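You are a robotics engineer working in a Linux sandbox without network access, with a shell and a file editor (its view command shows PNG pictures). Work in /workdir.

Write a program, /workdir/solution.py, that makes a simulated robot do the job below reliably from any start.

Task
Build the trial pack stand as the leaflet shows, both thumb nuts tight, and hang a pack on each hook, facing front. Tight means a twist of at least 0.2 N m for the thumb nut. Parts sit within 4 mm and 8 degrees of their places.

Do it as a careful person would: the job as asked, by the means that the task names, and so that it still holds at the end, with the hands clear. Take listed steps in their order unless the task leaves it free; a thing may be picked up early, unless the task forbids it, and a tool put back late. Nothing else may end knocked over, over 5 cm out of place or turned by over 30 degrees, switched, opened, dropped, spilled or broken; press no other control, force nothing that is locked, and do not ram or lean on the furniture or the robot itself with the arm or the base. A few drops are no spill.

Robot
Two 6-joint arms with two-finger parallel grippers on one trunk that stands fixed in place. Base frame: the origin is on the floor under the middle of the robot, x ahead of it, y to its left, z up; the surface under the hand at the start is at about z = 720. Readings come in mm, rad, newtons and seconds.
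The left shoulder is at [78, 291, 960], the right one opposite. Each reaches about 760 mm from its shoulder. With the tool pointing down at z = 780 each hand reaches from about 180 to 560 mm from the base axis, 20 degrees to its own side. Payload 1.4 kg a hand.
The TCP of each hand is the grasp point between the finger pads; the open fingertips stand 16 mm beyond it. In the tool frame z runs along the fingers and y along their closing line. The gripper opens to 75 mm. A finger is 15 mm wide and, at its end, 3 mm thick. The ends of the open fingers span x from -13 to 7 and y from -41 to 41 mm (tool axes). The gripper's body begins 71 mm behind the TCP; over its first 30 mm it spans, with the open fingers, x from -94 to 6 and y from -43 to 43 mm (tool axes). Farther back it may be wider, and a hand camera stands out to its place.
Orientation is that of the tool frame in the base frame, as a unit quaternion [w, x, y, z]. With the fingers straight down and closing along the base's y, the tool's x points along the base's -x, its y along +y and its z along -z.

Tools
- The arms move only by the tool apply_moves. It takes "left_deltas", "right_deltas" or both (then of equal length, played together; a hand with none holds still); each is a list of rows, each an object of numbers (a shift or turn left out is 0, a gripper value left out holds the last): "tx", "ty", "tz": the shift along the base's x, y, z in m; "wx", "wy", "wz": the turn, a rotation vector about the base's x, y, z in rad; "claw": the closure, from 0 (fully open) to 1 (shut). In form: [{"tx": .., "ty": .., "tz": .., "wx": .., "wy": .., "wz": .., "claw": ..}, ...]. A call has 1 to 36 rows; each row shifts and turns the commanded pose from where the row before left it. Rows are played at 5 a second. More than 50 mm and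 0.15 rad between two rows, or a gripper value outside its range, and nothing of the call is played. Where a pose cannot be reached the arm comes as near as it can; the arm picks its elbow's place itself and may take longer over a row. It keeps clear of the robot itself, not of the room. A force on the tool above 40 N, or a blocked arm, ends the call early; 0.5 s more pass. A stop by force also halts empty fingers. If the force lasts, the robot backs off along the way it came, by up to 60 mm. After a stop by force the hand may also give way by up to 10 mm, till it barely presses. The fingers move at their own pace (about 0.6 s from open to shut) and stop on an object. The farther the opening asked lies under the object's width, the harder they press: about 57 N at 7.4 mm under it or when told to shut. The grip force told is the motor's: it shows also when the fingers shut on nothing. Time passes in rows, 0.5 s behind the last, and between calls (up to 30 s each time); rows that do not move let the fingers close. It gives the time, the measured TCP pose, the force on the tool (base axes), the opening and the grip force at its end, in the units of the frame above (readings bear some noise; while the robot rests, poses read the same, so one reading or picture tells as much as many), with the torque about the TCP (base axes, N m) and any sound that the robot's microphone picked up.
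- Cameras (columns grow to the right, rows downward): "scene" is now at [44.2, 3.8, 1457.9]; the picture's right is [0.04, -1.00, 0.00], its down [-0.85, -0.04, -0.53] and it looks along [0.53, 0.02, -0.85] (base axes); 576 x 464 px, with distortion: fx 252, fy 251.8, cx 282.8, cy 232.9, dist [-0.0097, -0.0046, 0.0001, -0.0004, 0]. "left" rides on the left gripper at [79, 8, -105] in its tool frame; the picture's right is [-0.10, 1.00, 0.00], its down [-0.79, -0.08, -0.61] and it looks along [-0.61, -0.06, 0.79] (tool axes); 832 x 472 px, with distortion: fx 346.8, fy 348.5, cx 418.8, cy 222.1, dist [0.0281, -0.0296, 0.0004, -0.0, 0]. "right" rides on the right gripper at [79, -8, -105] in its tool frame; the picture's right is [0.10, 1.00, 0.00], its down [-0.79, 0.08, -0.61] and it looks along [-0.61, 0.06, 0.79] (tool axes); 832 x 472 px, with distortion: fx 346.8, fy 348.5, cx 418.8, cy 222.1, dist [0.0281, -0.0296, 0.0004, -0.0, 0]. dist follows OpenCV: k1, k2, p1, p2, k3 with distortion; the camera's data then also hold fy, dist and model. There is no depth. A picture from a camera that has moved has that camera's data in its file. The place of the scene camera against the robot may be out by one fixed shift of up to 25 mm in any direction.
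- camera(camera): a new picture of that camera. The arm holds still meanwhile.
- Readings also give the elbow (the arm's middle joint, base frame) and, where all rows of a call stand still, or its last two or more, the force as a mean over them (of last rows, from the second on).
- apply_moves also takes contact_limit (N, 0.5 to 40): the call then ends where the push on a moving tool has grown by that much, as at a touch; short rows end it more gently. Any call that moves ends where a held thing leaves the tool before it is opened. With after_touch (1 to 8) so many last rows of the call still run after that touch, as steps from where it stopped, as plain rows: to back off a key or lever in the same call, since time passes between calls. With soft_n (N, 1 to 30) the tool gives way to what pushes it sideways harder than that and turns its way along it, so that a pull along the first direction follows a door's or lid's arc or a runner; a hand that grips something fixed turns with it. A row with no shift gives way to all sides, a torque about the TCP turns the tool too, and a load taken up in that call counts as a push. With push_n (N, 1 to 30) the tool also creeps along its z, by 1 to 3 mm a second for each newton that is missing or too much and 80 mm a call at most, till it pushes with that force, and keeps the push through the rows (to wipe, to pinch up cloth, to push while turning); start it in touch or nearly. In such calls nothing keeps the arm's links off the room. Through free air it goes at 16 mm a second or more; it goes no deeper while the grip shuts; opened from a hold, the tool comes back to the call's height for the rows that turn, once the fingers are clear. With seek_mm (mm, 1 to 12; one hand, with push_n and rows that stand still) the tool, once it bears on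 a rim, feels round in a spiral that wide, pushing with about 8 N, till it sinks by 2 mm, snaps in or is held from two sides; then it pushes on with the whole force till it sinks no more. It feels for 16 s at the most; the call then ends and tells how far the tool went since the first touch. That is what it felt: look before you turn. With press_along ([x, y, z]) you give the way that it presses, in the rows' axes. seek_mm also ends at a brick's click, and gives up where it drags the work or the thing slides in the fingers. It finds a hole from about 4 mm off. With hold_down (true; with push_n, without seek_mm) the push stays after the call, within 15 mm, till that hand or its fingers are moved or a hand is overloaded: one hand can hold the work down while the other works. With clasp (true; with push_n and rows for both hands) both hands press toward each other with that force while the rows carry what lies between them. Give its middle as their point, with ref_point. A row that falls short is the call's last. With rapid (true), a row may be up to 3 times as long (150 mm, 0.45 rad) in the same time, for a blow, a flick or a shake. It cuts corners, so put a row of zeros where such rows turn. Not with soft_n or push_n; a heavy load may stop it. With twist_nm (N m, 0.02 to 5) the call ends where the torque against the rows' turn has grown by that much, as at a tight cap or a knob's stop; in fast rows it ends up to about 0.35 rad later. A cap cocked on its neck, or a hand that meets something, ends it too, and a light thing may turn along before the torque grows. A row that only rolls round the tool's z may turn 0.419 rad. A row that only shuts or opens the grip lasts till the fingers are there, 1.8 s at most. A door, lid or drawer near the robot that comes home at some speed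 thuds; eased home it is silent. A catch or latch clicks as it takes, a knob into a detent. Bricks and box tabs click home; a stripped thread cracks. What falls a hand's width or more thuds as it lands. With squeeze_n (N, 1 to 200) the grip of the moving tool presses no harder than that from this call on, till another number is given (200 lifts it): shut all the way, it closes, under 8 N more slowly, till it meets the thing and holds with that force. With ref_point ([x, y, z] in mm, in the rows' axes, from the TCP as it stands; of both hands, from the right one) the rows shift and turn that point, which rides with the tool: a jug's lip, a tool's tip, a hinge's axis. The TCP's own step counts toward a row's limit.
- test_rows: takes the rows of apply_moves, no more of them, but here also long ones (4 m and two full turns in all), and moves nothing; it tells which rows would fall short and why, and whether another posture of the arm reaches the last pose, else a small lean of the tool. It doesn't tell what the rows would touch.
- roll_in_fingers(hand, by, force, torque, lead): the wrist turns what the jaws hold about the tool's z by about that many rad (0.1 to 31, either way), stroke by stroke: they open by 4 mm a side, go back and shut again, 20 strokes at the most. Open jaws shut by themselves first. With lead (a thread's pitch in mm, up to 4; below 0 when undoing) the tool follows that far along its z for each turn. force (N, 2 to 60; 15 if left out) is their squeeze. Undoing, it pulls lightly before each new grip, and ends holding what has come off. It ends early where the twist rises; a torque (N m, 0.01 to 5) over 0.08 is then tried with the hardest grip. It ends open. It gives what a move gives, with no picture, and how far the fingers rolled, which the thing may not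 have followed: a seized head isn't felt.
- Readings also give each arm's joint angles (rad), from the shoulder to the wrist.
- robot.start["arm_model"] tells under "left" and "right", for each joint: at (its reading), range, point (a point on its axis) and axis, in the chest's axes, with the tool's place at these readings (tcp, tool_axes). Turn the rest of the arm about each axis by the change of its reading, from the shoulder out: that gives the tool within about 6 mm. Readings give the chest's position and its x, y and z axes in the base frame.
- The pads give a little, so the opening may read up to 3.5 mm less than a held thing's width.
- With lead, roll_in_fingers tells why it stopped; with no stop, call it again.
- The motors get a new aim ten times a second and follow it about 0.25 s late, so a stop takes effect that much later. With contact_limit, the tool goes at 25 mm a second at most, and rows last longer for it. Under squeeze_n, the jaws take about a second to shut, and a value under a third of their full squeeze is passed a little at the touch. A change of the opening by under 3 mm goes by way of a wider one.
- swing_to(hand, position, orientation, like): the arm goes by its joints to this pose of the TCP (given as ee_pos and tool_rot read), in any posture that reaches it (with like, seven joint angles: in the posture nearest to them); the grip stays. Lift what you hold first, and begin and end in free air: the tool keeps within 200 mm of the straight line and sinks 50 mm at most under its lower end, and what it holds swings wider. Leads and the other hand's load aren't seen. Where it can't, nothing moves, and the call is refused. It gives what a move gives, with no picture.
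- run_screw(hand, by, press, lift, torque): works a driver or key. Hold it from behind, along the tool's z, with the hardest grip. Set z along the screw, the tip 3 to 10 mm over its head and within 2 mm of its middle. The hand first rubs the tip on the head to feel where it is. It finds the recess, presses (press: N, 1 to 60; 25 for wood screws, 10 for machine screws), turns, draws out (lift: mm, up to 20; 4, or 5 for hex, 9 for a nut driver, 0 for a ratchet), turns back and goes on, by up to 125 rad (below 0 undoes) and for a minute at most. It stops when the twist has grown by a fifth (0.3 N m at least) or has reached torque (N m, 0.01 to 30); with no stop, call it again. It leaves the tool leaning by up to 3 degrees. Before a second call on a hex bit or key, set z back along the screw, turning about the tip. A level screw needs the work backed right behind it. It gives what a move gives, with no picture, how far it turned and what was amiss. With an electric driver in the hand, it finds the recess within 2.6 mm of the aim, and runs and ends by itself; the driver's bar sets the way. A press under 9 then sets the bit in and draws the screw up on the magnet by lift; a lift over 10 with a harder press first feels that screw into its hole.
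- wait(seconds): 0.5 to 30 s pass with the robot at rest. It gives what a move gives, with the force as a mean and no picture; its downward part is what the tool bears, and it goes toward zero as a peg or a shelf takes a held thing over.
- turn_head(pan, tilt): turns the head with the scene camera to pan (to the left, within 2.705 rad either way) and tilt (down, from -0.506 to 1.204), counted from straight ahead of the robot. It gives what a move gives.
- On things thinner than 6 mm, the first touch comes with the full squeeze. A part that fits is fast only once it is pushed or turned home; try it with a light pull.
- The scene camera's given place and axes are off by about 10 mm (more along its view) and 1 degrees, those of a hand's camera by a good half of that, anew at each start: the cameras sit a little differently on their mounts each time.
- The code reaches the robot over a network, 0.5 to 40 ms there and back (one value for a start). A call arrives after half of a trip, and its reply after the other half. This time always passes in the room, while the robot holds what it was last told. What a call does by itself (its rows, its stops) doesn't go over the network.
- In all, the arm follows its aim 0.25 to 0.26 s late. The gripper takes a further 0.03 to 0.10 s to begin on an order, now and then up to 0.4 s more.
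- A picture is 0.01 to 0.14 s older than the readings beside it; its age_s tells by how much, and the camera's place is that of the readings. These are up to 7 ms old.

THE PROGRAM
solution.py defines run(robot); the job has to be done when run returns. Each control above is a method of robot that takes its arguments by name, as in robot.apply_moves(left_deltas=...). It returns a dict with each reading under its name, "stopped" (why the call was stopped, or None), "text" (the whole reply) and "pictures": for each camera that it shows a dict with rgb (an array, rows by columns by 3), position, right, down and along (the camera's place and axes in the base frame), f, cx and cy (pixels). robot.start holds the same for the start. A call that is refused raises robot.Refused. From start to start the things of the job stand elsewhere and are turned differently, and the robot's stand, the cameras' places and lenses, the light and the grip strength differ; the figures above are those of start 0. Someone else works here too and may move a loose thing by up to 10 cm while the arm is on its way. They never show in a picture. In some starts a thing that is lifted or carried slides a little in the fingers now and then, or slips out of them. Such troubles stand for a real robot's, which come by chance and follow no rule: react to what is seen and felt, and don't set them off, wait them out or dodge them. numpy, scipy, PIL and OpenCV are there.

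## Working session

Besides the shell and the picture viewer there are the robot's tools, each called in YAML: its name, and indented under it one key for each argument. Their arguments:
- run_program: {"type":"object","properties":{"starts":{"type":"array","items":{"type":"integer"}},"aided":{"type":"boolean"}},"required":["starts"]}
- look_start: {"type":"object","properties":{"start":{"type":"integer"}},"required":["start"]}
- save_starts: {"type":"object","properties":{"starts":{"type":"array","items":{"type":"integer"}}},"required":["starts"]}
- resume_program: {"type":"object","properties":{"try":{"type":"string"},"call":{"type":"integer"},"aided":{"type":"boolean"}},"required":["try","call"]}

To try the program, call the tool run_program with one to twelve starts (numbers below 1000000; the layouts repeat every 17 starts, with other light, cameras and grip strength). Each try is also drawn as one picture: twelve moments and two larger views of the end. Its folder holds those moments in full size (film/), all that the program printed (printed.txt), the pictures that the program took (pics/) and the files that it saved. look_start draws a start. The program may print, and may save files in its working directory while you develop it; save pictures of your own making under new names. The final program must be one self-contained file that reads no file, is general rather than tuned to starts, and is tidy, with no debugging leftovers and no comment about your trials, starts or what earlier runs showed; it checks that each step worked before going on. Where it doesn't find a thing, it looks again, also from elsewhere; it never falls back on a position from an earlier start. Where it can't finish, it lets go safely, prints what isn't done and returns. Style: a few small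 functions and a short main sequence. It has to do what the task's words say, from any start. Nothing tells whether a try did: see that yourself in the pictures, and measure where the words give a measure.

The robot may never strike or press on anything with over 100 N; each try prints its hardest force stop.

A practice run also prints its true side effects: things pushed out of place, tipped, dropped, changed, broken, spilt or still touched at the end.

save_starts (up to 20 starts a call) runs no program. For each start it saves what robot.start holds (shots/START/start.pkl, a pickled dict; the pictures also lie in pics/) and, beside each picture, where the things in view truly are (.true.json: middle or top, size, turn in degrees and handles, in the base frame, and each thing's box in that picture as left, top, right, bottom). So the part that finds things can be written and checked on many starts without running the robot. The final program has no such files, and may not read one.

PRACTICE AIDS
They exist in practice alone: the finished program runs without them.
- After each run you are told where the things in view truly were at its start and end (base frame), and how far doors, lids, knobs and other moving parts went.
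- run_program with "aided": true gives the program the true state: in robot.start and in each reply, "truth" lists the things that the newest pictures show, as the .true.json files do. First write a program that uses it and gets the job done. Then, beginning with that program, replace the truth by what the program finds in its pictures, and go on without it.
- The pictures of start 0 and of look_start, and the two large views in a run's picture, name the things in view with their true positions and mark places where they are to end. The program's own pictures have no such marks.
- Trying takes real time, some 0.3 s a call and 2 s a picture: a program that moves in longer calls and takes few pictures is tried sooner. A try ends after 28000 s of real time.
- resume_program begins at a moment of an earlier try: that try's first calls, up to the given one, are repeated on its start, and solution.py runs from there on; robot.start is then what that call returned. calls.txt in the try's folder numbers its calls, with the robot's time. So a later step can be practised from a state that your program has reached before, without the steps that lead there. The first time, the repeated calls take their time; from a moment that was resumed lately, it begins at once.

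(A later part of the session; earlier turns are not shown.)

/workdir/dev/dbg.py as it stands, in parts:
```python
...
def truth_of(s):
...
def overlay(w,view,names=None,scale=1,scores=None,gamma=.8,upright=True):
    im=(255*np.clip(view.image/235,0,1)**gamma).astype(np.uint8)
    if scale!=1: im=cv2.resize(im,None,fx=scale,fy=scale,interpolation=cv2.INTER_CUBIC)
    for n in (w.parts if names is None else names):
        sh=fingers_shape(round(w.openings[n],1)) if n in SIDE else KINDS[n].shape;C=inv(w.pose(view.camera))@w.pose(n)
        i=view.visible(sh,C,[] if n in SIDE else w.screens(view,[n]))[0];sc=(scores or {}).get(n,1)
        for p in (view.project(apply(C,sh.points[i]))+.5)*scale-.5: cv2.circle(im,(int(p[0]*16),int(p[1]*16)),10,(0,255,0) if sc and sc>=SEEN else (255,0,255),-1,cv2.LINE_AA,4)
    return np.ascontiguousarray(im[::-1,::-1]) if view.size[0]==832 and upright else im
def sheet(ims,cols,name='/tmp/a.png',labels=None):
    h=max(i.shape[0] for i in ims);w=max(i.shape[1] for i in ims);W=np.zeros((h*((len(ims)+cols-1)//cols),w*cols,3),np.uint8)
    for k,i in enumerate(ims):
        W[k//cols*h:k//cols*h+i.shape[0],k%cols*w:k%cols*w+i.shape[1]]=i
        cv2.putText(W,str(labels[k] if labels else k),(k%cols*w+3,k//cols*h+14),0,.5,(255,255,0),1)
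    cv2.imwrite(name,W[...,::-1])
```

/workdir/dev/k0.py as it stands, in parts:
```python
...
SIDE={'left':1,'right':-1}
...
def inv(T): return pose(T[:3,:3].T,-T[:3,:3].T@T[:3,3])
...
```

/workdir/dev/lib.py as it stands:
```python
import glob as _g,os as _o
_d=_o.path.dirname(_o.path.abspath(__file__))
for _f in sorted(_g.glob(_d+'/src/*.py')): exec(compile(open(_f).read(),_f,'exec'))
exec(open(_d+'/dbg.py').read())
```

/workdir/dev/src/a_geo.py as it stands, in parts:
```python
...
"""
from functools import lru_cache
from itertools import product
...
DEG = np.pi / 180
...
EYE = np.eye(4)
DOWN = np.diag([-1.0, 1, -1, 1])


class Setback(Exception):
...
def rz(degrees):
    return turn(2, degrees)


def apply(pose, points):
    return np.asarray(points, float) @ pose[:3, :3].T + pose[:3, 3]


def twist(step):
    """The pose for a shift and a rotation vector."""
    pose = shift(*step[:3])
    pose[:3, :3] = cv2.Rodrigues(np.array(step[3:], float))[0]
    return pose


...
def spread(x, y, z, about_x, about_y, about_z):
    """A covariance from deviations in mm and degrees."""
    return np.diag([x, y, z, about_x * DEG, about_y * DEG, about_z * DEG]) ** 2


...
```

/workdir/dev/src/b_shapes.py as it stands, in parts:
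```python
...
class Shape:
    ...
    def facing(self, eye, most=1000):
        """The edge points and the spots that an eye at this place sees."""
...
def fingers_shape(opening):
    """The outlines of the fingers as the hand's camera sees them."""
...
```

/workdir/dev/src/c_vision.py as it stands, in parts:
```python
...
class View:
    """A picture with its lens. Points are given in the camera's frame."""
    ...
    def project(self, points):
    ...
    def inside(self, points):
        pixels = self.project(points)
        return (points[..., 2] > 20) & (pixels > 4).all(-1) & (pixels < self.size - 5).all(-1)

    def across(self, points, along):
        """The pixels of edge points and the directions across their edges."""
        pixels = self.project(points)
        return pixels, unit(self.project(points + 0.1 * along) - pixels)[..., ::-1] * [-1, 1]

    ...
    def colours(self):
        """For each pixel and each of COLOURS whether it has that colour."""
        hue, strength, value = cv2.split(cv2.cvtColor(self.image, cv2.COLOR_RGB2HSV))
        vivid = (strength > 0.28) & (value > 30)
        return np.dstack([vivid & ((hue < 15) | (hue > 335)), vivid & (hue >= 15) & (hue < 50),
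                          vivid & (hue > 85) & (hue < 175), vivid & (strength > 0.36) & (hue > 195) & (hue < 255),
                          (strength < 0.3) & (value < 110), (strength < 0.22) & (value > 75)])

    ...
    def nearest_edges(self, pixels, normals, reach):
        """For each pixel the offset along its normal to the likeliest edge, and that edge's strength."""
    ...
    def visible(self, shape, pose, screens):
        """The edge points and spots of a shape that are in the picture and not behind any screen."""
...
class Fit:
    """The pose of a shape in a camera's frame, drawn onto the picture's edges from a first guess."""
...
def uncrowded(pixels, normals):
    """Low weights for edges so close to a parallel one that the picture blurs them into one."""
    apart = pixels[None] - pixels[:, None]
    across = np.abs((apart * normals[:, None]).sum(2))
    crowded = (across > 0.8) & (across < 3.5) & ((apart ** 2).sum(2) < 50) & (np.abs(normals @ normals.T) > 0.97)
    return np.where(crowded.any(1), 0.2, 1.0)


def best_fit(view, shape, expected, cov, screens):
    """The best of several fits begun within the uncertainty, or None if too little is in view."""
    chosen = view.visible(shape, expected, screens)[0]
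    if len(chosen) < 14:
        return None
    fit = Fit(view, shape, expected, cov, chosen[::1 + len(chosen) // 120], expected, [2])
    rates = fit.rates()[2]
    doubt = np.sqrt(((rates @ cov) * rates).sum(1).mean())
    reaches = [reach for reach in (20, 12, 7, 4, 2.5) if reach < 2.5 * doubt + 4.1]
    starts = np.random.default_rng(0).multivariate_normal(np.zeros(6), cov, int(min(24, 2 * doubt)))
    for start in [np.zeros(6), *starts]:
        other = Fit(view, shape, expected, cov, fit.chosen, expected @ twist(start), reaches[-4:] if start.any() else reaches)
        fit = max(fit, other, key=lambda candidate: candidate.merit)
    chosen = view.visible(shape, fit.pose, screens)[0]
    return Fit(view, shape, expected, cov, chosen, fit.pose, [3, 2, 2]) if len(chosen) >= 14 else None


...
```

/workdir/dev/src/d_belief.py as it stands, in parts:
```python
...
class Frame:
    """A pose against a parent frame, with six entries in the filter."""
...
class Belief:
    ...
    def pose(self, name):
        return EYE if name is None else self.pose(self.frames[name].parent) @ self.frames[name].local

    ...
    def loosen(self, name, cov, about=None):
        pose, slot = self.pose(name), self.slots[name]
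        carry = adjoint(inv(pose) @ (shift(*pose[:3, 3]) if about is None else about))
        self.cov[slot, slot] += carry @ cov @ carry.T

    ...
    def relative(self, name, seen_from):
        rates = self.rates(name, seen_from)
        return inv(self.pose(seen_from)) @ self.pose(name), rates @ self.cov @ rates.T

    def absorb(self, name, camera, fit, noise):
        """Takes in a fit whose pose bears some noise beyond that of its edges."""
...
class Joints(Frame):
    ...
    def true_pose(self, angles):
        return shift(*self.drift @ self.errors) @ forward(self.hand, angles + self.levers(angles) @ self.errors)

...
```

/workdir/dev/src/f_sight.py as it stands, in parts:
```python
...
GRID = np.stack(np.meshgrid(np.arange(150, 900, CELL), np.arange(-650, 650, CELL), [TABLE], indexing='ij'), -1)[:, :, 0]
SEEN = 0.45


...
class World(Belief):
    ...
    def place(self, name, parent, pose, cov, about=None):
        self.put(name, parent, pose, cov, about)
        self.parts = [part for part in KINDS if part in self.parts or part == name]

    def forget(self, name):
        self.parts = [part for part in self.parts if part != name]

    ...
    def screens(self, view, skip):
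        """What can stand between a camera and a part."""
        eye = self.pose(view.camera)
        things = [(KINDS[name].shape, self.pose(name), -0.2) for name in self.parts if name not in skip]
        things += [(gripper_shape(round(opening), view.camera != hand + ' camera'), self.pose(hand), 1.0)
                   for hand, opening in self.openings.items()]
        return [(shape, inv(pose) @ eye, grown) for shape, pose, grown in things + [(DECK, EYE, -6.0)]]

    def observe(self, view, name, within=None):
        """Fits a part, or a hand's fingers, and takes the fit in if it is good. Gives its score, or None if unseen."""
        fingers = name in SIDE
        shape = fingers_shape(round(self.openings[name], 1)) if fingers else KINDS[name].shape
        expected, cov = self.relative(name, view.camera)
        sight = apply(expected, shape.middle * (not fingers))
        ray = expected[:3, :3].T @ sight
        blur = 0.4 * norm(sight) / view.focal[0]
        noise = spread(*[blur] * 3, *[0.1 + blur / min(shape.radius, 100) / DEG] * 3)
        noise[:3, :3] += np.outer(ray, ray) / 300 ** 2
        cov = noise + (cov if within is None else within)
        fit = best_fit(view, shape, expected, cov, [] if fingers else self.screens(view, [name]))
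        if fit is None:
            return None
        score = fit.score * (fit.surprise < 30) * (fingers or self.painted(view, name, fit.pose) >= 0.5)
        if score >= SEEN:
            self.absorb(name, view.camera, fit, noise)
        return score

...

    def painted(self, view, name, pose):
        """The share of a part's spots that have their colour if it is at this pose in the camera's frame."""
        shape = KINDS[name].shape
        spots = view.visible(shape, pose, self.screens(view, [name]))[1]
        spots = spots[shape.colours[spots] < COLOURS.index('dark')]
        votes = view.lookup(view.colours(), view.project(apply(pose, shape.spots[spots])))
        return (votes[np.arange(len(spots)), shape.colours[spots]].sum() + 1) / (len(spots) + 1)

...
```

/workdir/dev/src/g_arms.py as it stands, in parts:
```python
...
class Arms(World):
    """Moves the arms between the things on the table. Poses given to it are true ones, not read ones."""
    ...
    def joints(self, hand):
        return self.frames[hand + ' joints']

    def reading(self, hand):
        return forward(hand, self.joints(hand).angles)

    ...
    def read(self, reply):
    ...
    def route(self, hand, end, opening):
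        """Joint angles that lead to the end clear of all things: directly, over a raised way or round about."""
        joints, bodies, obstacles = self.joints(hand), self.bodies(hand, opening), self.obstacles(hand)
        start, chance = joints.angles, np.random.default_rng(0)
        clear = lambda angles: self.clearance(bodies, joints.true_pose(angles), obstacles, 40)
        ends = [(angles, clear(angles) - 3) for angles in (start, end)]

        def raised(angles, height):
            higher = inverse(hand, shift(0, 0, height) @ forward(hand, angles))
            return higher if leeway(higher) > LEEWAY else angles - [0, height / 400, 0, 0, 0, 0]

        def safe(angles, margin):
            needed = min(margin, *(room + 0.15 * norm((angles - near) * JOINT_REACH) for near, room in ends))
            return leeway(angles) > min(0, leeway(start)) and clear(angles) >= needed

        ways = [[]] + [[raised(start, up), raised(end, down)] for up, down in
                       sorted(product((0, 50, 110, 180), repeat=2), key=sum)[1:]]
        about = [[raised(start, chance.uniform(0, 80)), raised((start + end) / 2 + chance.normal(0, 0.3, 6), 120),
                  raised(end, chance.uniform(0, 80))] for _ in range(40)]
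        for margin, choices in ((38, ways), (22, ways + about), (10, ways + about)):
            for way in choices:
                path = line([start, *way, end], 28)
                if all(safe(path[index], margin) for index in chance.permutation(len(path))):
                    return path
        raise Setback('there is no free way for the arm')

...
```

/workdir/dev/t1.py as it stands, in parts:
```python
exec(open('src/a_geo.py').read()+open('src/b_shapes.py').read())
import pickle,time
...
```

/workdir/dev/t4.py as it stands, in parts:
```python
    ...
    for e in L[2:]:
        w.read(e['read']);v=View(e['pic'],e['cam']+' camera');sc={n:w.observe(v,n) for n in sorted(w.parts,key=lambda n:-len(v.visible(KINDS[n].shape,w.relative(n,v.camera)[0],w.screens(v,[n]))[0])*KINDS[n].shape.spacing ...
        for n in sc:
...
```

View /tmp/a.png

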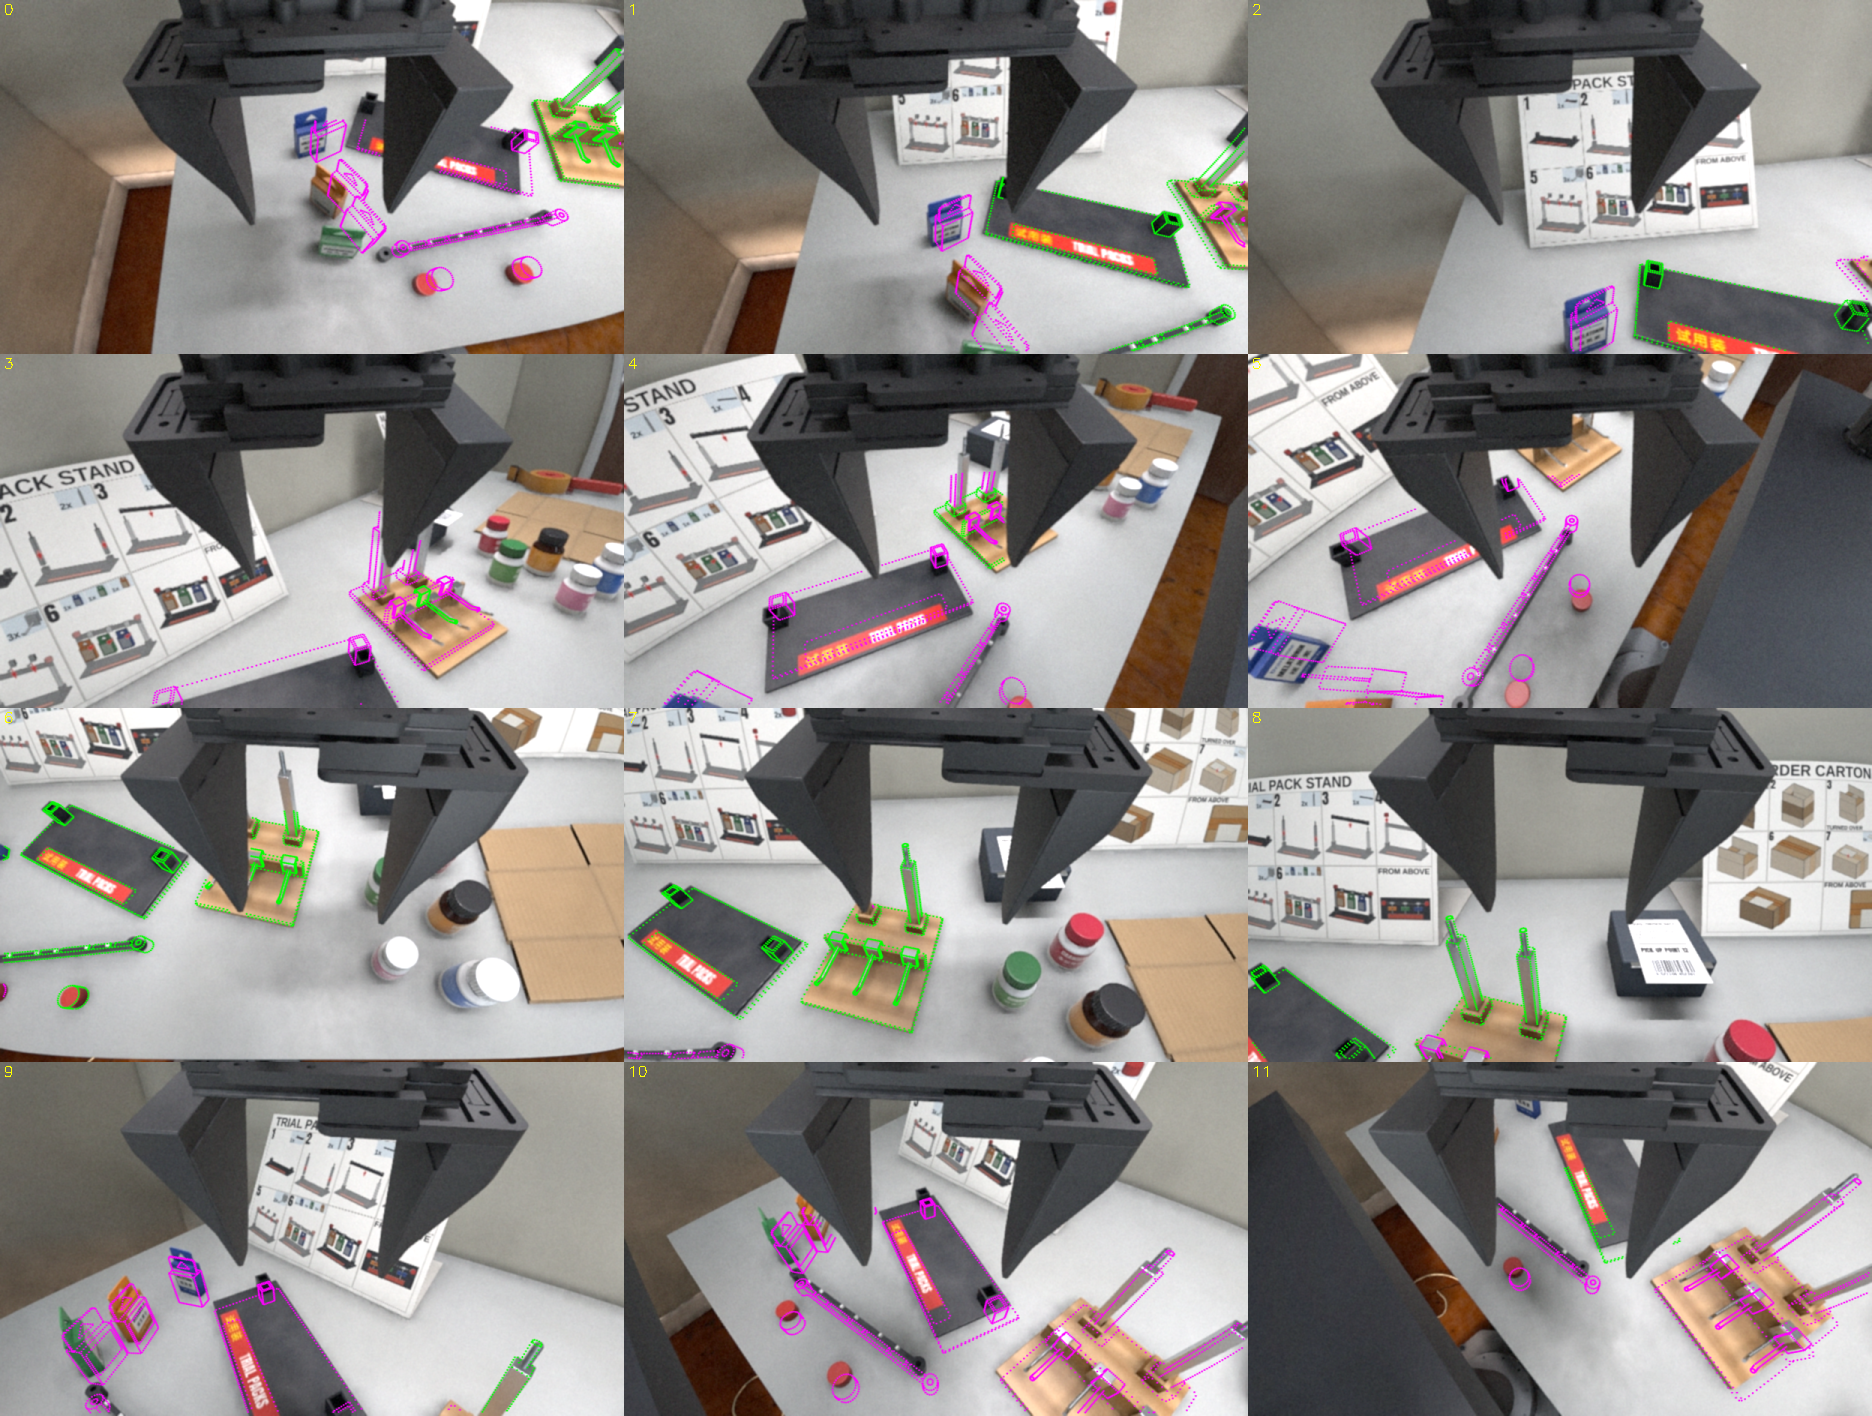

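```bash
cd /workdir/dev; python - <<'E'
from lib import *
np.set_printoptions(precision=3)
for s in range(17):
    L=pickle.load(open(glob.glob(f'../runs/00[89]_start{s}/log.pkl')[0],'rb'))
    print(s,*[(p['model'],round(p['f']),p['dist'].tolist(),p['age_s']) for p in (L[1]['pic'],L[2]['pic'],L[8]['pic'])])
E
```

```text
0 ('radial', 252, [-0.0097, -0.0046, 0.0001, -0.0004, 0.0], 0.022) ('radial', 347, [0.0281, -0.0296, 0.0004, -0.0, 0.0], 0.032) ('radial', 347, [0.0281, -0.0296, 0.0004, -0.0, 0.0], 0.04)
1 ('radial', 250, [-0.0097, -0.0046, 0.0001, -0.0004, 0.0], 0.026) ('radial', 347, [0.0281, -0.0296, 0.0004, -0.0, 0.0], 0.048) ('radial', 347, [0.0281, -0.0296, 0.0004, -0.0, 0.0], 0.036)
2 ('radial', 272, [-0.0097, -0.0046, 0.0001, -0.0004, 0.0], 0.027) ('radial', 347, [0.0281, -0.0296, 0.0004, -0.0, 0.0], 0.028) ('radial', 347, [0.0281, -0.0296, 0.0004, -0.0, 0.0], 0.038)
3 ('radial', 264, [-0.0097, -0.0046, 0.0001, -0.0004, 0.0], 0.033) ('radial', 347, [0.0281, -0.0296, 0.0004, -0.0, 0.0], 0.047) ('radial', 347, [0.0281, -0.0296, 0.0004, -0.0, 0.0], 0.046)
4 ('radial', 267, [-0.0097, -0.0046, 0.0001, -0.0004, 0.0], 0.026) ('radial', 347, [0.0281, -0.0296, 0.0004, -0.0, 0.0], 0.022) ('radial', 347, [0.0281, -0.0296, 0.0004, -0.0, 0.0], 0.039)
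5 ('radial', 264, [-0.0097, -0.0046, 0.0001, -0.0004, 0.0], 0.049) ('radial', 347, [0.0281, -0.0296, 0.0004, -0.0, 0.0], 0.026) ('radial', 347, [0.0281, -0.0296, 0.0004, -0.0, 0.0], 0.029)
6 ('radial', 282, [-0.0097, -0.0046, 0.0001, -0.0004, 0.0], 0.016) ('radial', 347, [0.0281, -0.0296, 0.0004, -0.0, 0.0], 0.046) ('radial', 347, [0.0281, -0.0296, 0.0004, -0.0, 0.0], 0.041)
7 ('radial', 253, [-0.0097, -0.0046, 0.0001, -0.0004, 0.0], 0.048) ('radial', 347, [0.0281, -0.0296, 0.0004, -0.0, 0.0], 0.022) ('radial', 347, [0.0281, -0.0296, 0.0004, -0.0, 0.0], 0.029)
8 ('radial', 240, [-0.0097, -0.0046, 0.0001, -0.0004, 0.0], 0.046) ('radial', 347, [0.0281, -0.0296, 0.0004, -0.0, 0.0], 0.044) ('radial', 347, [0.0281, -0.0296, 0.0004, -0.0, 0.0], 0.029)
9 ('radial', 272, [-0.0097, -0.0046, 0.0001, -0.0004, 0.0], 0.101) ('radial', 347, [0.0281, -0.0296, 0.0004, -0.0, 0.0], 0.094) ('radial', 347, [0.0281, -0.0296, 0.0004, -0.0, 0.0], 0.101)
10 ('radial', 311, [-0.0097, -0.0046, 0.0001, -0.0004, 0.0], 0.135) ('radial', 347, [0.0281, -0.0296, 0.0004, -0.0, 0.0], 0.115) ('radial', 347, [0.0281, -0.0296, 0.0004, -0.0, 0.0], 0.102)
11 ('radial', 263, [-0.0097, -0.0046, 0.0001, -0.0004, 0.0], 0.025) ('radial', 347, [0.0281, -0.0296, 0.0004, -0.0, 0.0], 0.038) ('radial', 347, [0.0281, -0.0296, 0.0004, -0.0, 0.0], 0.031)
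12 ('radial', 298, [-0.0097, -0.0046, 0.0001, -0.0004, 0.0], 0.127) ('radial', 347, [0.0281, -0.0296, 0.0004, -0.0, 0.0], 0.122) ('radial', 347, [0.0281, -0.0296, 0.0004, -0.0, 0.0], 0.113)
13 ('radial', 308, [-0.0097, -0.0046, 0.0001, -0.0004, 0.0], 0.047) ('radial', 347, [0.0281, -0.0296, 0.0004, -0.0, 0.0], 0.026) ('radial', 347, [0.0281, -0.0296, 0.0004, -0.0, 0.0], 0.03)
14 ('radial', 313, [-0.0097, -0.0046, 0.0001, -0.0004, 0.0], 0.053) ('radial', 347, [0.0281, -0.0296, 0.0004, -0.0, 0.0], 0.044) ('radial', 347, [0.0281, -0.0296, 0.0004, -0.0, 0.0], 0.035)
15 ('radial', 256, [-0.0097, -0.0046, 0.0001, -0.0004, 0.0], 0.091) ('radial', 347, [0.0281, -0.0296, 0.0004, -0.0, 0.0], 0.087) ('radial', 347, [0.0281, -0.0296, 0.0004, -0.0, 0.0], 0.106)
16 ('radial', 246, [-0.0097, -0.0046, 0.0001, -0.0004, 0.0], 0.079) ('radial', 347, [0.0281, -0.0296, 0.0004, -0.0, 0.0], 0.092) ('radial', 347, [0.0281, -0.0296, 0.0004, -0.0, 0.0], 0.098)
```

```bash
cd /workdir/dev; cat > t6.py <<'E'
# lens check with truth-placed parts
from lib import *
from scipy.optimize import least_squares
import copy
class R: pass
for s in map(int,sys.argv[1:]):
    L=pickle.load(open(glob.glob(f'../runs/00[89]_start{s}/log.pkl')[0],'rb'));tr=truth_of(s)
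    r=R();r.start=L[0]['read'];w=Arms(r)
    for h in SIDE:
        v=View(r.start['pictures'][h],h+' camera');w.add(v.camera,Frame(h,inv(w.reading(h))@v.told),spread(5,5,5,.6,.6,.6));w.observe(v,h)
    for n in ['base','holder','bar']+NUTS+PACKS+POSTS:
        if n in tr: w.place(n,'table',true_pose(n,tr[n]),spread(.3,.3,.3,.1,.1,.2))
    w0=w;D={h:[] for h in SIDE}
    for e in L[2:]:
        w=copy.deepcopy(w0);h=e['cam'];w.read(e['read']);v=View(e['pic'],h+' camera')
        order=sorted(w.parts,key=lambda n:-len(v.visible(KINDS[n].shape,w.relative(n,v.camera)[0],w.screens(v,[n]))[0])*KINDS[n].shape.spacing)
        sc=[w.observe(v,n) for n in order];sc=[x for x in sc if x is not None]
        if np.mean(sc)<.62: continue
        P=[];Q=[];N=[]
        for n in w.parts:
            sh=KINDS[n].shape;C=w.relative(n,v.camera)[0];i=v.visible(sh,C,w.screens(v,[n]))[0]
            if len(i)<14: continue
            px,nr=v.across(apply(C,sh.points[i]),sh.along[i]@C[:3,:3].T);o,st=v.nearest_edges(px,nr,3);k=(st>.6)&(uncrowded(px,nr)>.5)
            P.append(apply(w0.pose(n),sh.points[i][k]));Q.append((px+o[:,None]*nr)[k]);N.append(nr[k])
        D[h].append((v,inv(w.pose(v.camera)),np.vstack(P),np.vstack(Q),np.vstack(N)))
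    for h in SIDE:
        if len(D[h])<3: continue
        v0=D[h][0][0]
        def f(x,on=1):
            v=copy.copy(v0);y=x[:5]*on;v.focal=v0.focal*(1+y[0]/100);v.centre=v0.centre+y[1:3];v.lens=v0.lens+np.r_[y[3:5]/100,0,0,0]
            return np.concatenate([((v.project(apply(twist(x[5+6*k:11+6*k]*[1,1,1,.01,.01,.01])@B,P))-Q)*N).sum(1) for k,(_,B,P,Q,N) in enumerate(D[h])])
        a=least_squares(f,np.zeros(5+6*len(D[h])),loss='cauchy',f_scale=.5);b=least_squares(f,np.zeros(5+6*len(D[h])),loss='cauchy',f_scale=.5,args=(0,))
        print(s,h,len(D[h]),'f%% %.2f c %.1f %.1f k%% %.2f %.2f'%tuple(a.x[:5]),'med %.2f -> %.2f'%(np.median(abs(b.fun)),np.median(abs(a.fun))))
E
(python t6.py 2 3 5 6 8 > /tmp/o1 &  python t6.py 10 12 13 14 16 > /tmp/o2; wait); cat /tmp/o1 /tmp/o2
```

```text
2 left 5 f% 0.77 c -0.0 0.9 k% 0.56 -0.39 med 0.43 -> 0.43
2 right 6 f% 0.33 c -1.4 1.6 k% 0.91 -0.52 med 0.40 -> 0.39
3 left 4 f% -0.60 c -0.2 0.7 k% -0.31 0.19 med 0.36 -> 0.34
3 right 6 f% 0.40 c -2.3 2.1 k% -0.18 -0.05 med 0.43 -> 0.41
5 left 4 f% 1.19 c -1.3 -0.8 k% 1.02 -0.69 med 0.35 -> 0.35
5 right 6 f% 0.57 c 0.8 1.2 k% 0.09 -0.11 med 0.34 -> 0.33
6 left 3 f% -1.17 c -0.5 -5.0 k% 0.03 -0.11 med 0.35 -> 0.34
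6 right 6 f% 0.14 c 1.0 3.1 k% 0.36 -0.26 med 0.39 -> 0.37
8 left 6 f% 0.95 c -0.3 -0.3 k% -0.22 0.15 med 0.36 -> 0.35
8 right 5 f% -0.04 c -4.1 6.1 k% -1.58 0.64 med 0.46 -> 0.45
10 left 5 f% 0.49 c -1.1 3.2 k% -0.23 0.01 med 0.36 -> 0.35
10 right 4 f% 0.24 c -2.9 0.7 k% 0.61 -0.32 med 0.34 -> 0.31
12 left 6 f% -0.01 c -0.9 -0.5 k% 0.57 -0.32 med 0.34 -> 0.33
12 right 6 f% 0.18 c 1.8 1.7 k% 0.54 -0.34 med 0.39 -> 0.38
13 left 6 f% -1.15 c -1.2 -1.9 k% 0.06 -0.05 med 0.36 -> 0.35
13 right 5 f% 0.55 c -0.7 2.4 k% 0.24 -0.11 med 0.42 -> 0.41
14 left 4 f% 0.19 c 0.0 4.4 k% -0.32 0.14 med 0.35 -> 0.33
14 right 6 f% 1.15 c -0.1 3.2 k% 1.02 -0.47 med 0.42 -> 0.40
16 left 4 f% -1.45 c -1.1 -3.0 k% -0.39 0.24 med 0.37 -> 0.36
16 right 5 f% 0.52 c -0.2 1.2 k% -0.28 0.14 med 0.33 -> 0.32
```

```bash
cd /workdir/dev; python - <<'E'
s=open('src/f_sight.py').read()
a=s.index("    def observe(self");b=s.index("    def painted(self")
s=s[:a]+'''    def model(self, name):
        return fingers_shape(round(self.openings[name], 1)) if name in SIDE else KINDS[name].shape

    def fitted(self, view, name, within=None):
        """The best fit of a part, or of a hand's fingers, and the noise that the picture's blur gives it."""
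        shape, (expected, cov) = self.model(name), self.relative(name, view.camera)
        sight = apply(expected, shape.middle * (name not in SIDE))
        ray = expected[:3, :3].T @ sight
        blur = (0.7 if view.camera == 'scene' else 0.35) * norm(sight) / view.focal[0]
        noise = spread(*[blur] * 3, *[0.1 + blur / min(shape.radius, 80) / DEG] * 3)
        noise[:3, :3] += np.outer(ray, ray) / 300 ** 2
        screens = [] if name in SIDE else self.screens(view, [name])
        fit = best_fit(view, shape, expected, noise + (cov if within is None else within), screens)
        if fit and (fit.surprise > 30 or self.painted(view, shape, fit.pose, screens) < 0.5):
            fit.score = 0.0
        return fit, noise

    def observe(self, view, name, within=None):
        """Takes in a good fit. Gives its score, or None if the thing is not in view. If the fit is poor,
        it tries whether the part has shifted a little or the hand is not quite where it was thought to be."""
        fit, noise = self.fitted(view, name, within)
        if fit and fit.score < GOOD and within is None and name in self.parts:
            before = self.cov.copy()
            self.loosen(name, SHIFTED if self.frames[name].parent == 'table' else JOSTLED)
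            self.loosen(self.frames[view.camera].parent or view.camera, spread(2, 2, 2, 0.4, 0.4, 0.4))
            wider = self.fitted(view, name)[0]
            if wider and wider.score > max(SEEN + 0.05, fit.score + 0.12):
                fit = wider
            else:
                self.cov = before
        if fit and fit.score >= SEEN:
            self.absorb(name, view.camera, fit, noise * (1 + (max(0, 0.72 - fit.score) / 0.07) ** 2))
        return fit and fit.score

    def observe_all(self, view, names):
        """Observes parts, the plainest first; if they do not agree with that one, it begins with another."""
        extent = {name: len(view.visible(KINDS[name].shape, self.relative(name, view.camera)[0],
                                         self.screens(view, [name]))[0]) * KINDS[name].shape.spacing for name in names}
        names = sorted((name for name in names if extent[name] > 25), key=lambda name: -extent[name])
        before, trials = (self.frames, self.cov), [(-1, {}, self.frames, self.cov)]
        for lead in names[:3]:
            self.frames, self.cov = deepcopy(before)
            scores = {name: self.observe(view, name) for name in sorted(names, key=lambda name: name != lead)}
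            trials.append((np.mean([0.6 if score is None else score for score in scores.values()]), scores, self.frames, self.cov))
            if trials[-1][0] > GOOD:
                break
        _, scores, self.frames, self.cov = max(trials, key=lambda trial: trial[0])
        return scores

    def adopt(self, view, name, pose):
        """Takes a part to lie about at a pose if the picture bears that out."""
        self.place(name, 'table', pose, spread(80, 80, 0.3, 0.2, 0.2, 30))
        if (self.observe(view, name, spread(4, 4, 4, 1.5, 1.5, 5 if KINDS[name].shape.radius < 70 else 2.5)) or 0) < SEEN:
            self.forget(name)
        return name in self.parts

    @staticmethod
    def painted(view, shape, pose, screens):
        """The share of a shape's spots that have their colour if it is at this pose in the camera's frame."""
        spots = view.visible(shape, pose, screens)[1]
'''+s[s.index("        spots = spots[shape.colours[spots] < COLOURS.index('dark')]"):]
s=s.replace("SEEN = 0.45\n","SEEN, GOOD = 0.48, 0.62\nSHIFTED, JOSTLED = spread(3, 3, 0.3, 0.2, 0.2, 3), spread(1.5, 1.5, 1.5, 2, 2, 2)\n")
open('src/f_sight.py','w').write(s)
s=open('src/a_geo.py').read()
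s=s.replace("from functools import lru_cache","from copy import deepcopy\nfrom functools import lru_cache")
open('src/a_geo.py','w').write(s)
s=open('t4.py').read()
a=s.index("sc={n:w.observe(v,n) for n in sorted");b=s.index("\n",a)
s=s[:a]+"sc=w.observe_all(v,w.parts)"+s[b:]
s=s.replace("x<45","x<48")
open('t4.py','w').write(s)
E
(python t4.py $(seq 0 8) > /tmp/o1 &  python t4.py $(seq 9 16) > /tmp/o2; wait); cat /tmp/o1 /tmp/o2
```

```text
0: 0.87 0.91    basb 80/0 e2|holh 84/0 e4|barb 74/0 e2|firn 92/0 e3|secn 90/0 e2|orap 83/0 e1|grep 68/0 e2|blup 80/0 e2|lefp 80/0 e3|rigp 79/0 e3|firh 74/0 e3|sech 72/0 e3|thih 74/0 e3| 9.3
1: 0.88 0.94    basb 81/0 e2|holh 76/0 e2|barb 77/0 e1|firn 88/0 e2|secn 39/6 e176|orap 72/0 e0|grep 80/0 e1|blup 76/0 e1|lefp 78/0 e2|rigp 81/0 e2|firh 71/0 e2|sech 66/0 e2|thih 59/0 e1| 11.0
2: 0.92 0.97    basb 81/0 e2|holh 82/1 e3|barb 72/0 e2|firn 90/0 e2|secn 88/0 e2|orap 86/0 e2|grep 80/0 e1|blup 79/0 e1|lefp 74/0 e2|rigp 74/0 e3|firh 72/0 e3|sech 73/0 e3|thih 77/0 e3| 10.8
3: 0.93 0.93    basb 82/1 e1|holh 84/0 e2|barb 69/0 e1|firn 87/0 e0|secn 88/0 e1|orap 75/0 e1|grep 68/0 e1|blup 77/0 e1|lefp 84/0 e2|rigp 82/0 e2|firh 74/0 e2|sech 70/0 e3|thih 71/0 e2| 7.5
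4: 0.84 0.85    basb 78/2 e5|holh 68/2 e5|barb 67/2 e2|firn 84/1 e2|secn 87/2 e2|orap 84/0 e2|grep 75/0 e2|blup 74/1 e3|lefp 75/1 e5|rigp 74/1 e5|firh 68/2 e5|sech 66/2 e4|thih 56/2 e5| 24.3
5: 0.85 0.91    basb 64/1 e4|holh 71/2 e2|barb 78/1 e1|firn 92/0 e1|secn 92/0 e1|orap 62/1 e3|grep 86/1 e1|blup 74/0 e2|lefp 70/1 e2|rigp 82/1 e2|firh 60/2 e2|sech 43/2 e2|thih 50/2 e2| 22.5
6: 0.92 0.98    basb 81/0 e2|holh 84/0 e2|barb 76/0 e1|firn 91/0 e2|secn 92/0 e1|orap 80/0 e1|grep 72/0 e1|blup 83/0 e1|lefp 77/0 e3|rigp 76/0 e2|firh 74/0 e2|sech 75/0 e2|thih 76/0 e2| 9.6
7: 0.97 0.90    basb 83/0 e2|holh 84/0 e2|barb 70/0 e2|firn 93/0 e2|secn 84/0 e2|orap 80/0 e2|grep 74/0 e1|blup 83/0 e1|lefp 74/0 e1|rigp 66/0 e2|firh 13/9 e50|sech 72/0 e2|thih 69/0 e2| 5.3
8: 0.92 0.93    basb 82/0 e1|holh 79/0 e2|barb 70/0 e1|firn 88/0 e1|secn 83/0 e1|orap 67/0 e1|grep 66/1 e0|blup 72/0 e1|lefp 77/1 e1|rigp 71/0 e1|firh 71/0 e1|sech 74/0 e2|thih 66/0 e2| 5.9
9: 0.97 0.95    basb 84/1 e2|holh 83/0 e2|barb 77/0 e2|firn 86/0 e1|secn 90/0 e1|orap 72/0 e1|grep 75/0 e1|blup 74/0 e0|lefp 80/0 e2|rigp 80/0 e2|firh 12/10 e50|sech 71/0 e2|thih 73/0 e2| 10.7
10: 0.95 0.93    basb 78/1 e2|holh 77/1 e3|barb 72/1 e1|firn 92/0 e2|secn 42/6 e239|orap 68/0 e2|blup 84/0 e1|lefp 76/0 e1|rigp 65/0 e2|firh 72/0 e2|sech 67/0 e3|thih 64/0 e2| 14.5
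11: 0.93 0.45    basb 84/0 e1|holh 83/1 e1|barb 72/0 e1|firn 90/0 e1|secn 90/0 e1|orap 73/0 e0|grep 72/0 e0|blup 79/0 e1|lefp 78/0 e1|rigp 77/0 e1|firh 66/0 e1|sech 25/5 e22|thih 70/0 e1| 10.2
12: 0.96 0.65    basb 80/1 e2|holh 83/0 e4|barb 78/0 e3|firn 93/0 e3|secn 87/0 e3|orap 80/0 e2|grep 82/0 e2|blup 78/0 e2|lefp 79/0 e4|rigp 74/0 e3|firh 79/0 e4|sech 73/1 e4|thih 73/0 e3| 7.8
13: 0.96 0.97    basb 86/0 e2|holh 84/0 e4|barb 76/0 e1|firn 92/0 e2|secn 92/0 e2|orap 90/0 e1|grep 73/1 e1|blup 80/0 e1|lefp 82/0 e3|rigp 72/0 e3|firh 80/0 e2|sech 78/0 e3|thih 80/0 e2| 10.2
14: 0.92 0.96    basb 81/0 e1|holh 82/0 e2|barb 76/0 e1|firn 93/0 e3|secn 92/0 e1|orap 82/0 e1|grep 78/0 e1|blup 75/0 e1|lefp 80/0 e2|rigp 82/0 e2|firh 72/0 e1|sech 76/0 e2|thih 76/0 e2| 7.3
15: 0.90 0.96    basb 77/0 e2|holh 83/0 e3|barb 72/0 e2|firn 88/0 e1|secn 89/0 e2|orap 72/0 e2|grep 77/0 e1|blup 78/0 e1|lefp 78/0 e2|rigp 73/0 e3|firh 76/0 e3|sech 71/0 e3|thih 75/0 e3| 9.3
16: 0.82 0.95    basb 80/0 e2|holh 80/0 e4|barb 74/1 e3|firn 88/0 e2|secn 90/0 e2|orap 82/0 e1|grep 64/0 e2|blup 72/0 e1|lefp 80/0 e4|rigp 74/0 e5|firh 69/0 e4|sech 66/0 e4|thih 68/0 e5| 10.0
```

```bash
cd /workdir/dev; cat > t7.py <<'E'
from lib import *
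import copy
class R: pass
ims=[]
for s in range(17):
    L=pickle.load(open(glob.glob(f'../runs/00[89]_start{s}/log.pkl')[0],'rb'))
    r=R();r.start=L[0]['read'];w0=Arms(r);out=f'{s}: '
    for h in SIDE:
        v=View(r.start['pictures'][h],h+' camera');M=inv(w0.reading(h))@v.told;w0.add(v.camera,Frame(h,M),spread(5,5,5,.6,.6,.6));S=[];P=[]
        for k,p in enumerate([r.start['pictures'][h]]+[e['pic'] for e in L[2:] if e['cam']==h]):
            w=copy.deepcopy(w0);v=View(p,h+' camera');S.append(int(100*w.observe(v,h)));P.append(apply(inv(w.frames[v.camera].local),[0,0,10]))
            if k==0 and S[0]<85: ims.append(overlay(w,v,[h])[:330,130:700])
        P=np.array(P);g=np.array(S)>78;out+=f'{S} {np.round(P[g].std(0),2).tolist()} '
    print(out)
if ims: sheet(ims[:6],3)
E
python t7.py
```

```text
0: [87, 91, 90, 94, 89, 84, 88] [0.02, 0.02, 0.06] [90, 94, 89, 91, 87, 86, 87] [0.02, 0.05, 0.06] 
1: [88, 83, 91, 92, 88, 88, 89] [0.03, 0.05, 0.05] [94, 93, 93, 96, 93, 79, 90] [0.02, 0.03, 0.03] 
2: [92, 94, 94, 94, 94, 92, 82] [0.03, 0.04, 0.06] [96, 97, 92, 92, 88, 85, 83] [0.02, 0.07, 0.07] 
3: [92, 79, 78, 88, 94, 94, 90] [0.02, 0.03, 0.02] [92, 94, 91, 95, 72, 89, 91] [0.02, 0.03, 0.05] 
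4: [84, 83, 93, 96, 87, 88, 84] [0.02, 0.06, 0.06] [85, 90, 91, 92, 85, 82, 83] [0.03, 0.03, 0.07] 
5: [85, 92, 94, 93, 94, 92, 88] [0.02, 0.03, 0.05] [91, 95, 89, 96, 88, 91, 82] [0.02, 0.04, 0.03] 
6: [92, 92, 92, 93, 86, 92, 88] [0.02, 0.04, 0.07] [98, 90, 93, 94, 86, 93, 86] [0.02, 0.05, 0.04] 
7: [96, 93, 97, 95, 93, 93, 97] [0.01, 0.01, 0.01] [89, 88, 93, 94, 86, 80, 92] [0.03, 0.05, 0.08] 
8: [91, 88, 96, 96, 88, 89, 95] [0.01, 0.05, 0.05] [92, 93, 91, 94, 88, 89, 87] [0.01, 0.04, 0.05] 
9: [96, 97, 92, 94, 87, 90, 96] [0.02, 0.03, 0.03] [95, 91, 93, 96, 87, 94, 91] [0.02, 0.03, 0.06] 
10: [94, 89, 94, 94, 93, 90, 94] [0.02, 0.03, 0.03] [93, 94, 93, 96, 89, 90, 96] [0.01, 0.04, 0.04] 
11: [92, 89, 90, 92, 91, 91, 93] [0.01, 0.02, 0.04] [45, 51, 48, 54, 47, 49, 41] [nan, nan, nan] 
12: [96, 92, 93, 95, 87, 88, 88] [0.01, 0.03, 0.04] [64, 88, 92, 94, 54, 89, 79] [0.02, 0.03, 0.03] 
13: [96, 94, 95, 93, 85, 96, 87] [0.02, 0.02, 0.03] [97, 92, 90, 51, 45, 94, 80] [0.01, 0.04, 0.03] 
14: [92, 91, 91, 94, 91, 92, 91] [0.02, 0.03, 0.04] [96, 96, 89, 95, 88, 94, 96] [0.01, 0.03, 0.02] 
15: [90, 94, 97, 92, 87, 89, 84] [0.02, 0.04, 0.06] [95, 87, 93, 93, 85, 90, 77] [0.02, 0.04, 0.06] 
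16: [82, 89, 89, 90, 89, 93, 89] [0.02, 0.03, 0.07] [94, 91, 90, 94, 89, 96, 93] [0.01, 0.03, 0.07] 
numpy/_core/_methods.py:222: RuntimeWarning: Degrees of freedom <= 0 for slice
  ret = _var(a, axis=axis, dtype=dtype, out=out, ddof=ddof,
numpy/_core/_methods.py:180: RuntimeWarning: invalid value encountered in divide
  arrmean = um.true_divide(arrmean, div, out=arrmean,
numpy/_core/_methods.py:211: RuntimeWarning: invalid value encountered in divide
  ret = um.true_divide(
```

View /tmp/a.png

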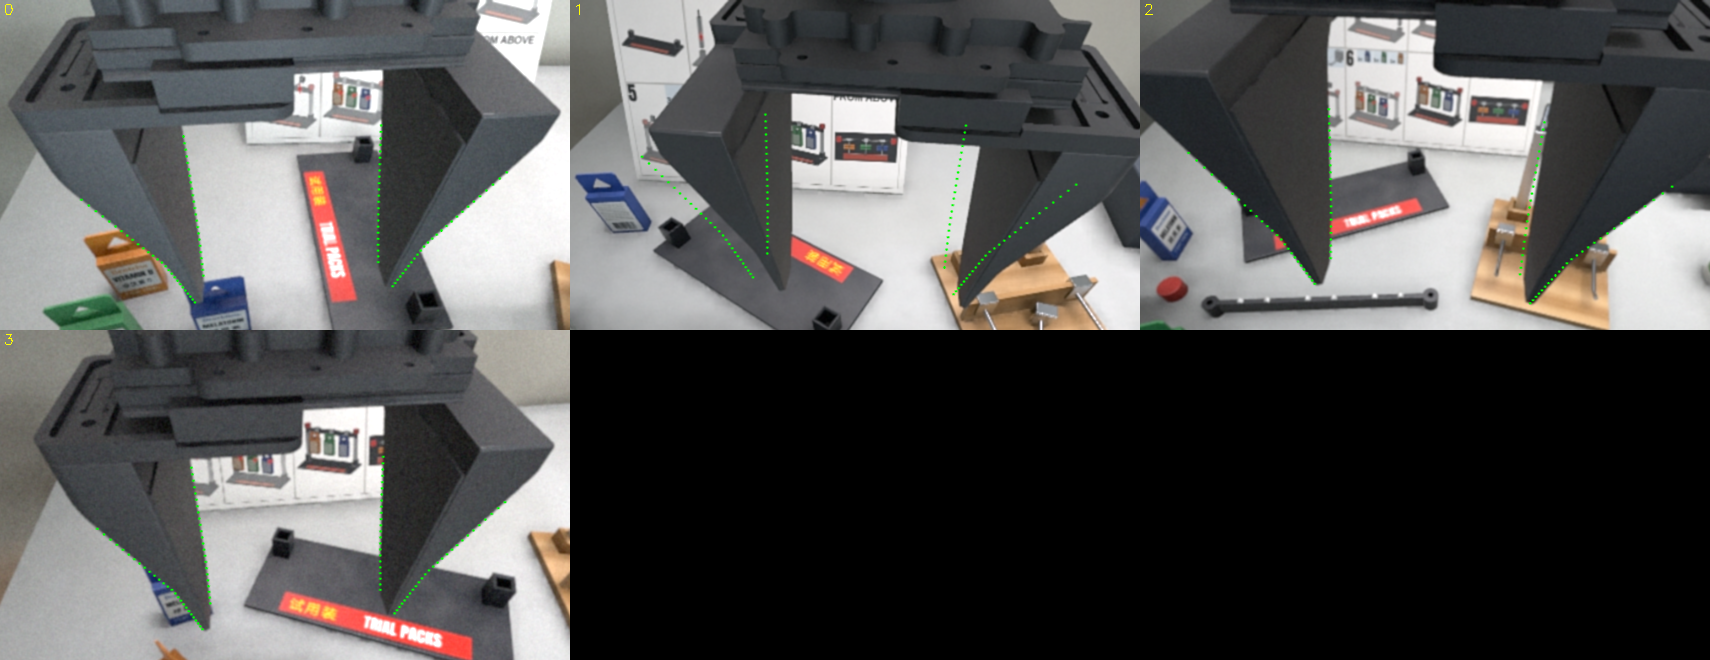

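```bash
cd /workdir/dev; python - <<'E'
s=open('src/c_vision.py').read()
a=s.index("    reaches = [reach for reach in (20");b=s.index("    chosen = view.visible(shape, fit.pose, screens)[0]")
s=s[:a]+'''    reaches = [reach for reach in (24, 13, 7, 4, 2.5) if reach < 2.5 * doubt + 4.1]
    for start in [np.zeros(6), *CHANCE.multivariate_normal(np.zeros(6), 1.5 * cov, int(min(60, 3 * doubt)))]:
        other = Fit(view, shape, expected, cov, fit.chosen, expected @ twist(start), reaches[CHANCE.integers(2) * (doubt > 4):])
        fit = max(fit, other, key=lambda candidate: candidate.merit)
        if fit.merit > 0.8 and len(chosen) > 60:
            break
'''+s[b:]
open('src/c_vision.py','w').write(s)
s=open('src/a_geo.py').read()
s=s.replace("DOWN = np.diag([-1.0, 1, -1, 1])\n","DOWN = np.diag([-1.0, 1, -1, 1])\nCHANCE = np.random.default_rng(0)\n")
open('src/a_geo.py','w').write(s)
s=open('src/g_arms.py').read()
s=s.replace("start, chance = joints.angles, np.random.default_rng(0)","start = joints.angles").replace("chance.","CHANCE.")
open('src/g_arms.py','w').write(s)
E
python t7.py 2>&1 | sed 's/\[0\.[^]]*\]//g' | awk '{printf "%s | ", $0} NR%2==0{print ""}'
cat > t8.py <<'E'
# rectified pack faces, front and back
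from lib import *
import copy
class R: pass
best={}
for s in [0,2,3,6,8,9,13,14]:
    L=pickle.load(open(glob.glob(f'../runs/00[89]_start{s}/log.pkl')[0],'rb'));tr=truth_of(s)
    r=R();r.start=L[0]['read'];w=Arms(r)
    v=View(r.start['pictures']['left'],'left camera');w.add(v.camera,Frame('left',inv(w.reading('left'))@v.told),spread(5,5,5,.6,.6,.6));w.observe(v,'left')
    for n in ['base','holder','bar']+NUTS+PACKS:
        if n in tr: w.place(n,'table',true_pose(n,tr[n]),spread(.3,.3,.3,.1,.1,.2))
    for e in L[2:8]:
        w.read(e['read']);v=View(e['pic'],'left camera');sc=w.observe_all(v,w.parts)
        for n in PACKS:
            if (sc.get(n) or 0)<.6: continue
            C=w.relative(n,v.camera)[0];eye=inv(C)[:3,3];side=0 if eye[1]<0 else 180
            X,Z=np.meshgrid(np.arange(-28,28,.25),np.arange(70,-4,-.25));P=apply(C@rz(side),np.dstack([X,X*0-10,Z]))
            if not v.inside(P).all() or len(v.visible(KINDS[n].shape,C,w.screens(v,[n]))[0])<.95*len(KINDS[n].shape.facing(eye)[0]): continue
            q=abs(eye[1])/norm(eye)**2*sc[n]
            if q>best.get((side,n),[0])[0]: best[side,n]=(q,np.clip(cv2.remap(v.image,v.project(P).astype(np.float32),None,cv2.INTER_CUBIC),0,255).astype(np.uint8))
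K=sorted(best);sheet([best[k][1] for k in K],6,labels=K)
E
python t8.py
```

```text
0: [87, 91, 90, 94, 89, 84, 88]  [90, 94, 89, 91, 87, 86, 87]   | 1: [88, 83, 91, 92, 88, 88, 89]  [94, 93, 93, 96, 93, 79, 90]   | 
2: [92, 94, 94, 94, 94, 92, 82]  [96, 97, 92, 92, 88, 85, 83]   | 3: [92, 79, 78, 88, 94, 94, 90]  [92, 94, 91, 95, 72, 89, 91]   | 
4: [84, 83, 93, 96, 87, 88, 84]  [85, 90, 91, 92, 85, 82, 83]   | 5: [85, 92, 94, 93, 94, 92, 88]  [91, 95, 89, 96, 88, 91, 82]   | 
6: [92, 92, 92, 93, 86, 92, 88]  [98, 90, 93, 94, 86, 93, 86]   | 7: [96, 93, 97, 95, 93, 93, 97]  [89, 88, 93, 94, 86, 80, 92]   | 
8: [91, 88, 96, 96, 88, 89, 95]  [92, 94, 91, 94, 88, 89, 87]   | 9: [96, 97, 92, 94, 87, 90, 96]  [95, 91, 93, 96, 87, 94, 91]   | 
10: [94, 89, 94, 94, 93, 90, 94]  [93, 94, 93, 96, 89, 90, 96]   | 11: [92, 89, 90, 92, 91, 91, 93]  [92, 95, 91, 97, 91, 92, 89]   | 
12: [96, 92, 93, 95, 87, 88, 88]  [89, 88, 92, 94, 84, 89, 79]   | 13: [96, 94, 95, 93, 85, 96, 87]  [97, 92, 90, 94, 79, 94, 80]   | 
14: [92, 91, 91, 94, 91, 92, 91]  [96, 96, 89, 95, 88, 94, 96]   | 15: [90, 94, 97, 92, 87, 89, 84]  [95, 87, 93, 93, 85, 90, 77]   | 
16: [82, 89, 89, 90, 89, 93, 89]  [94, 91, 90, 94, 89, 96, 93]   | 
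```

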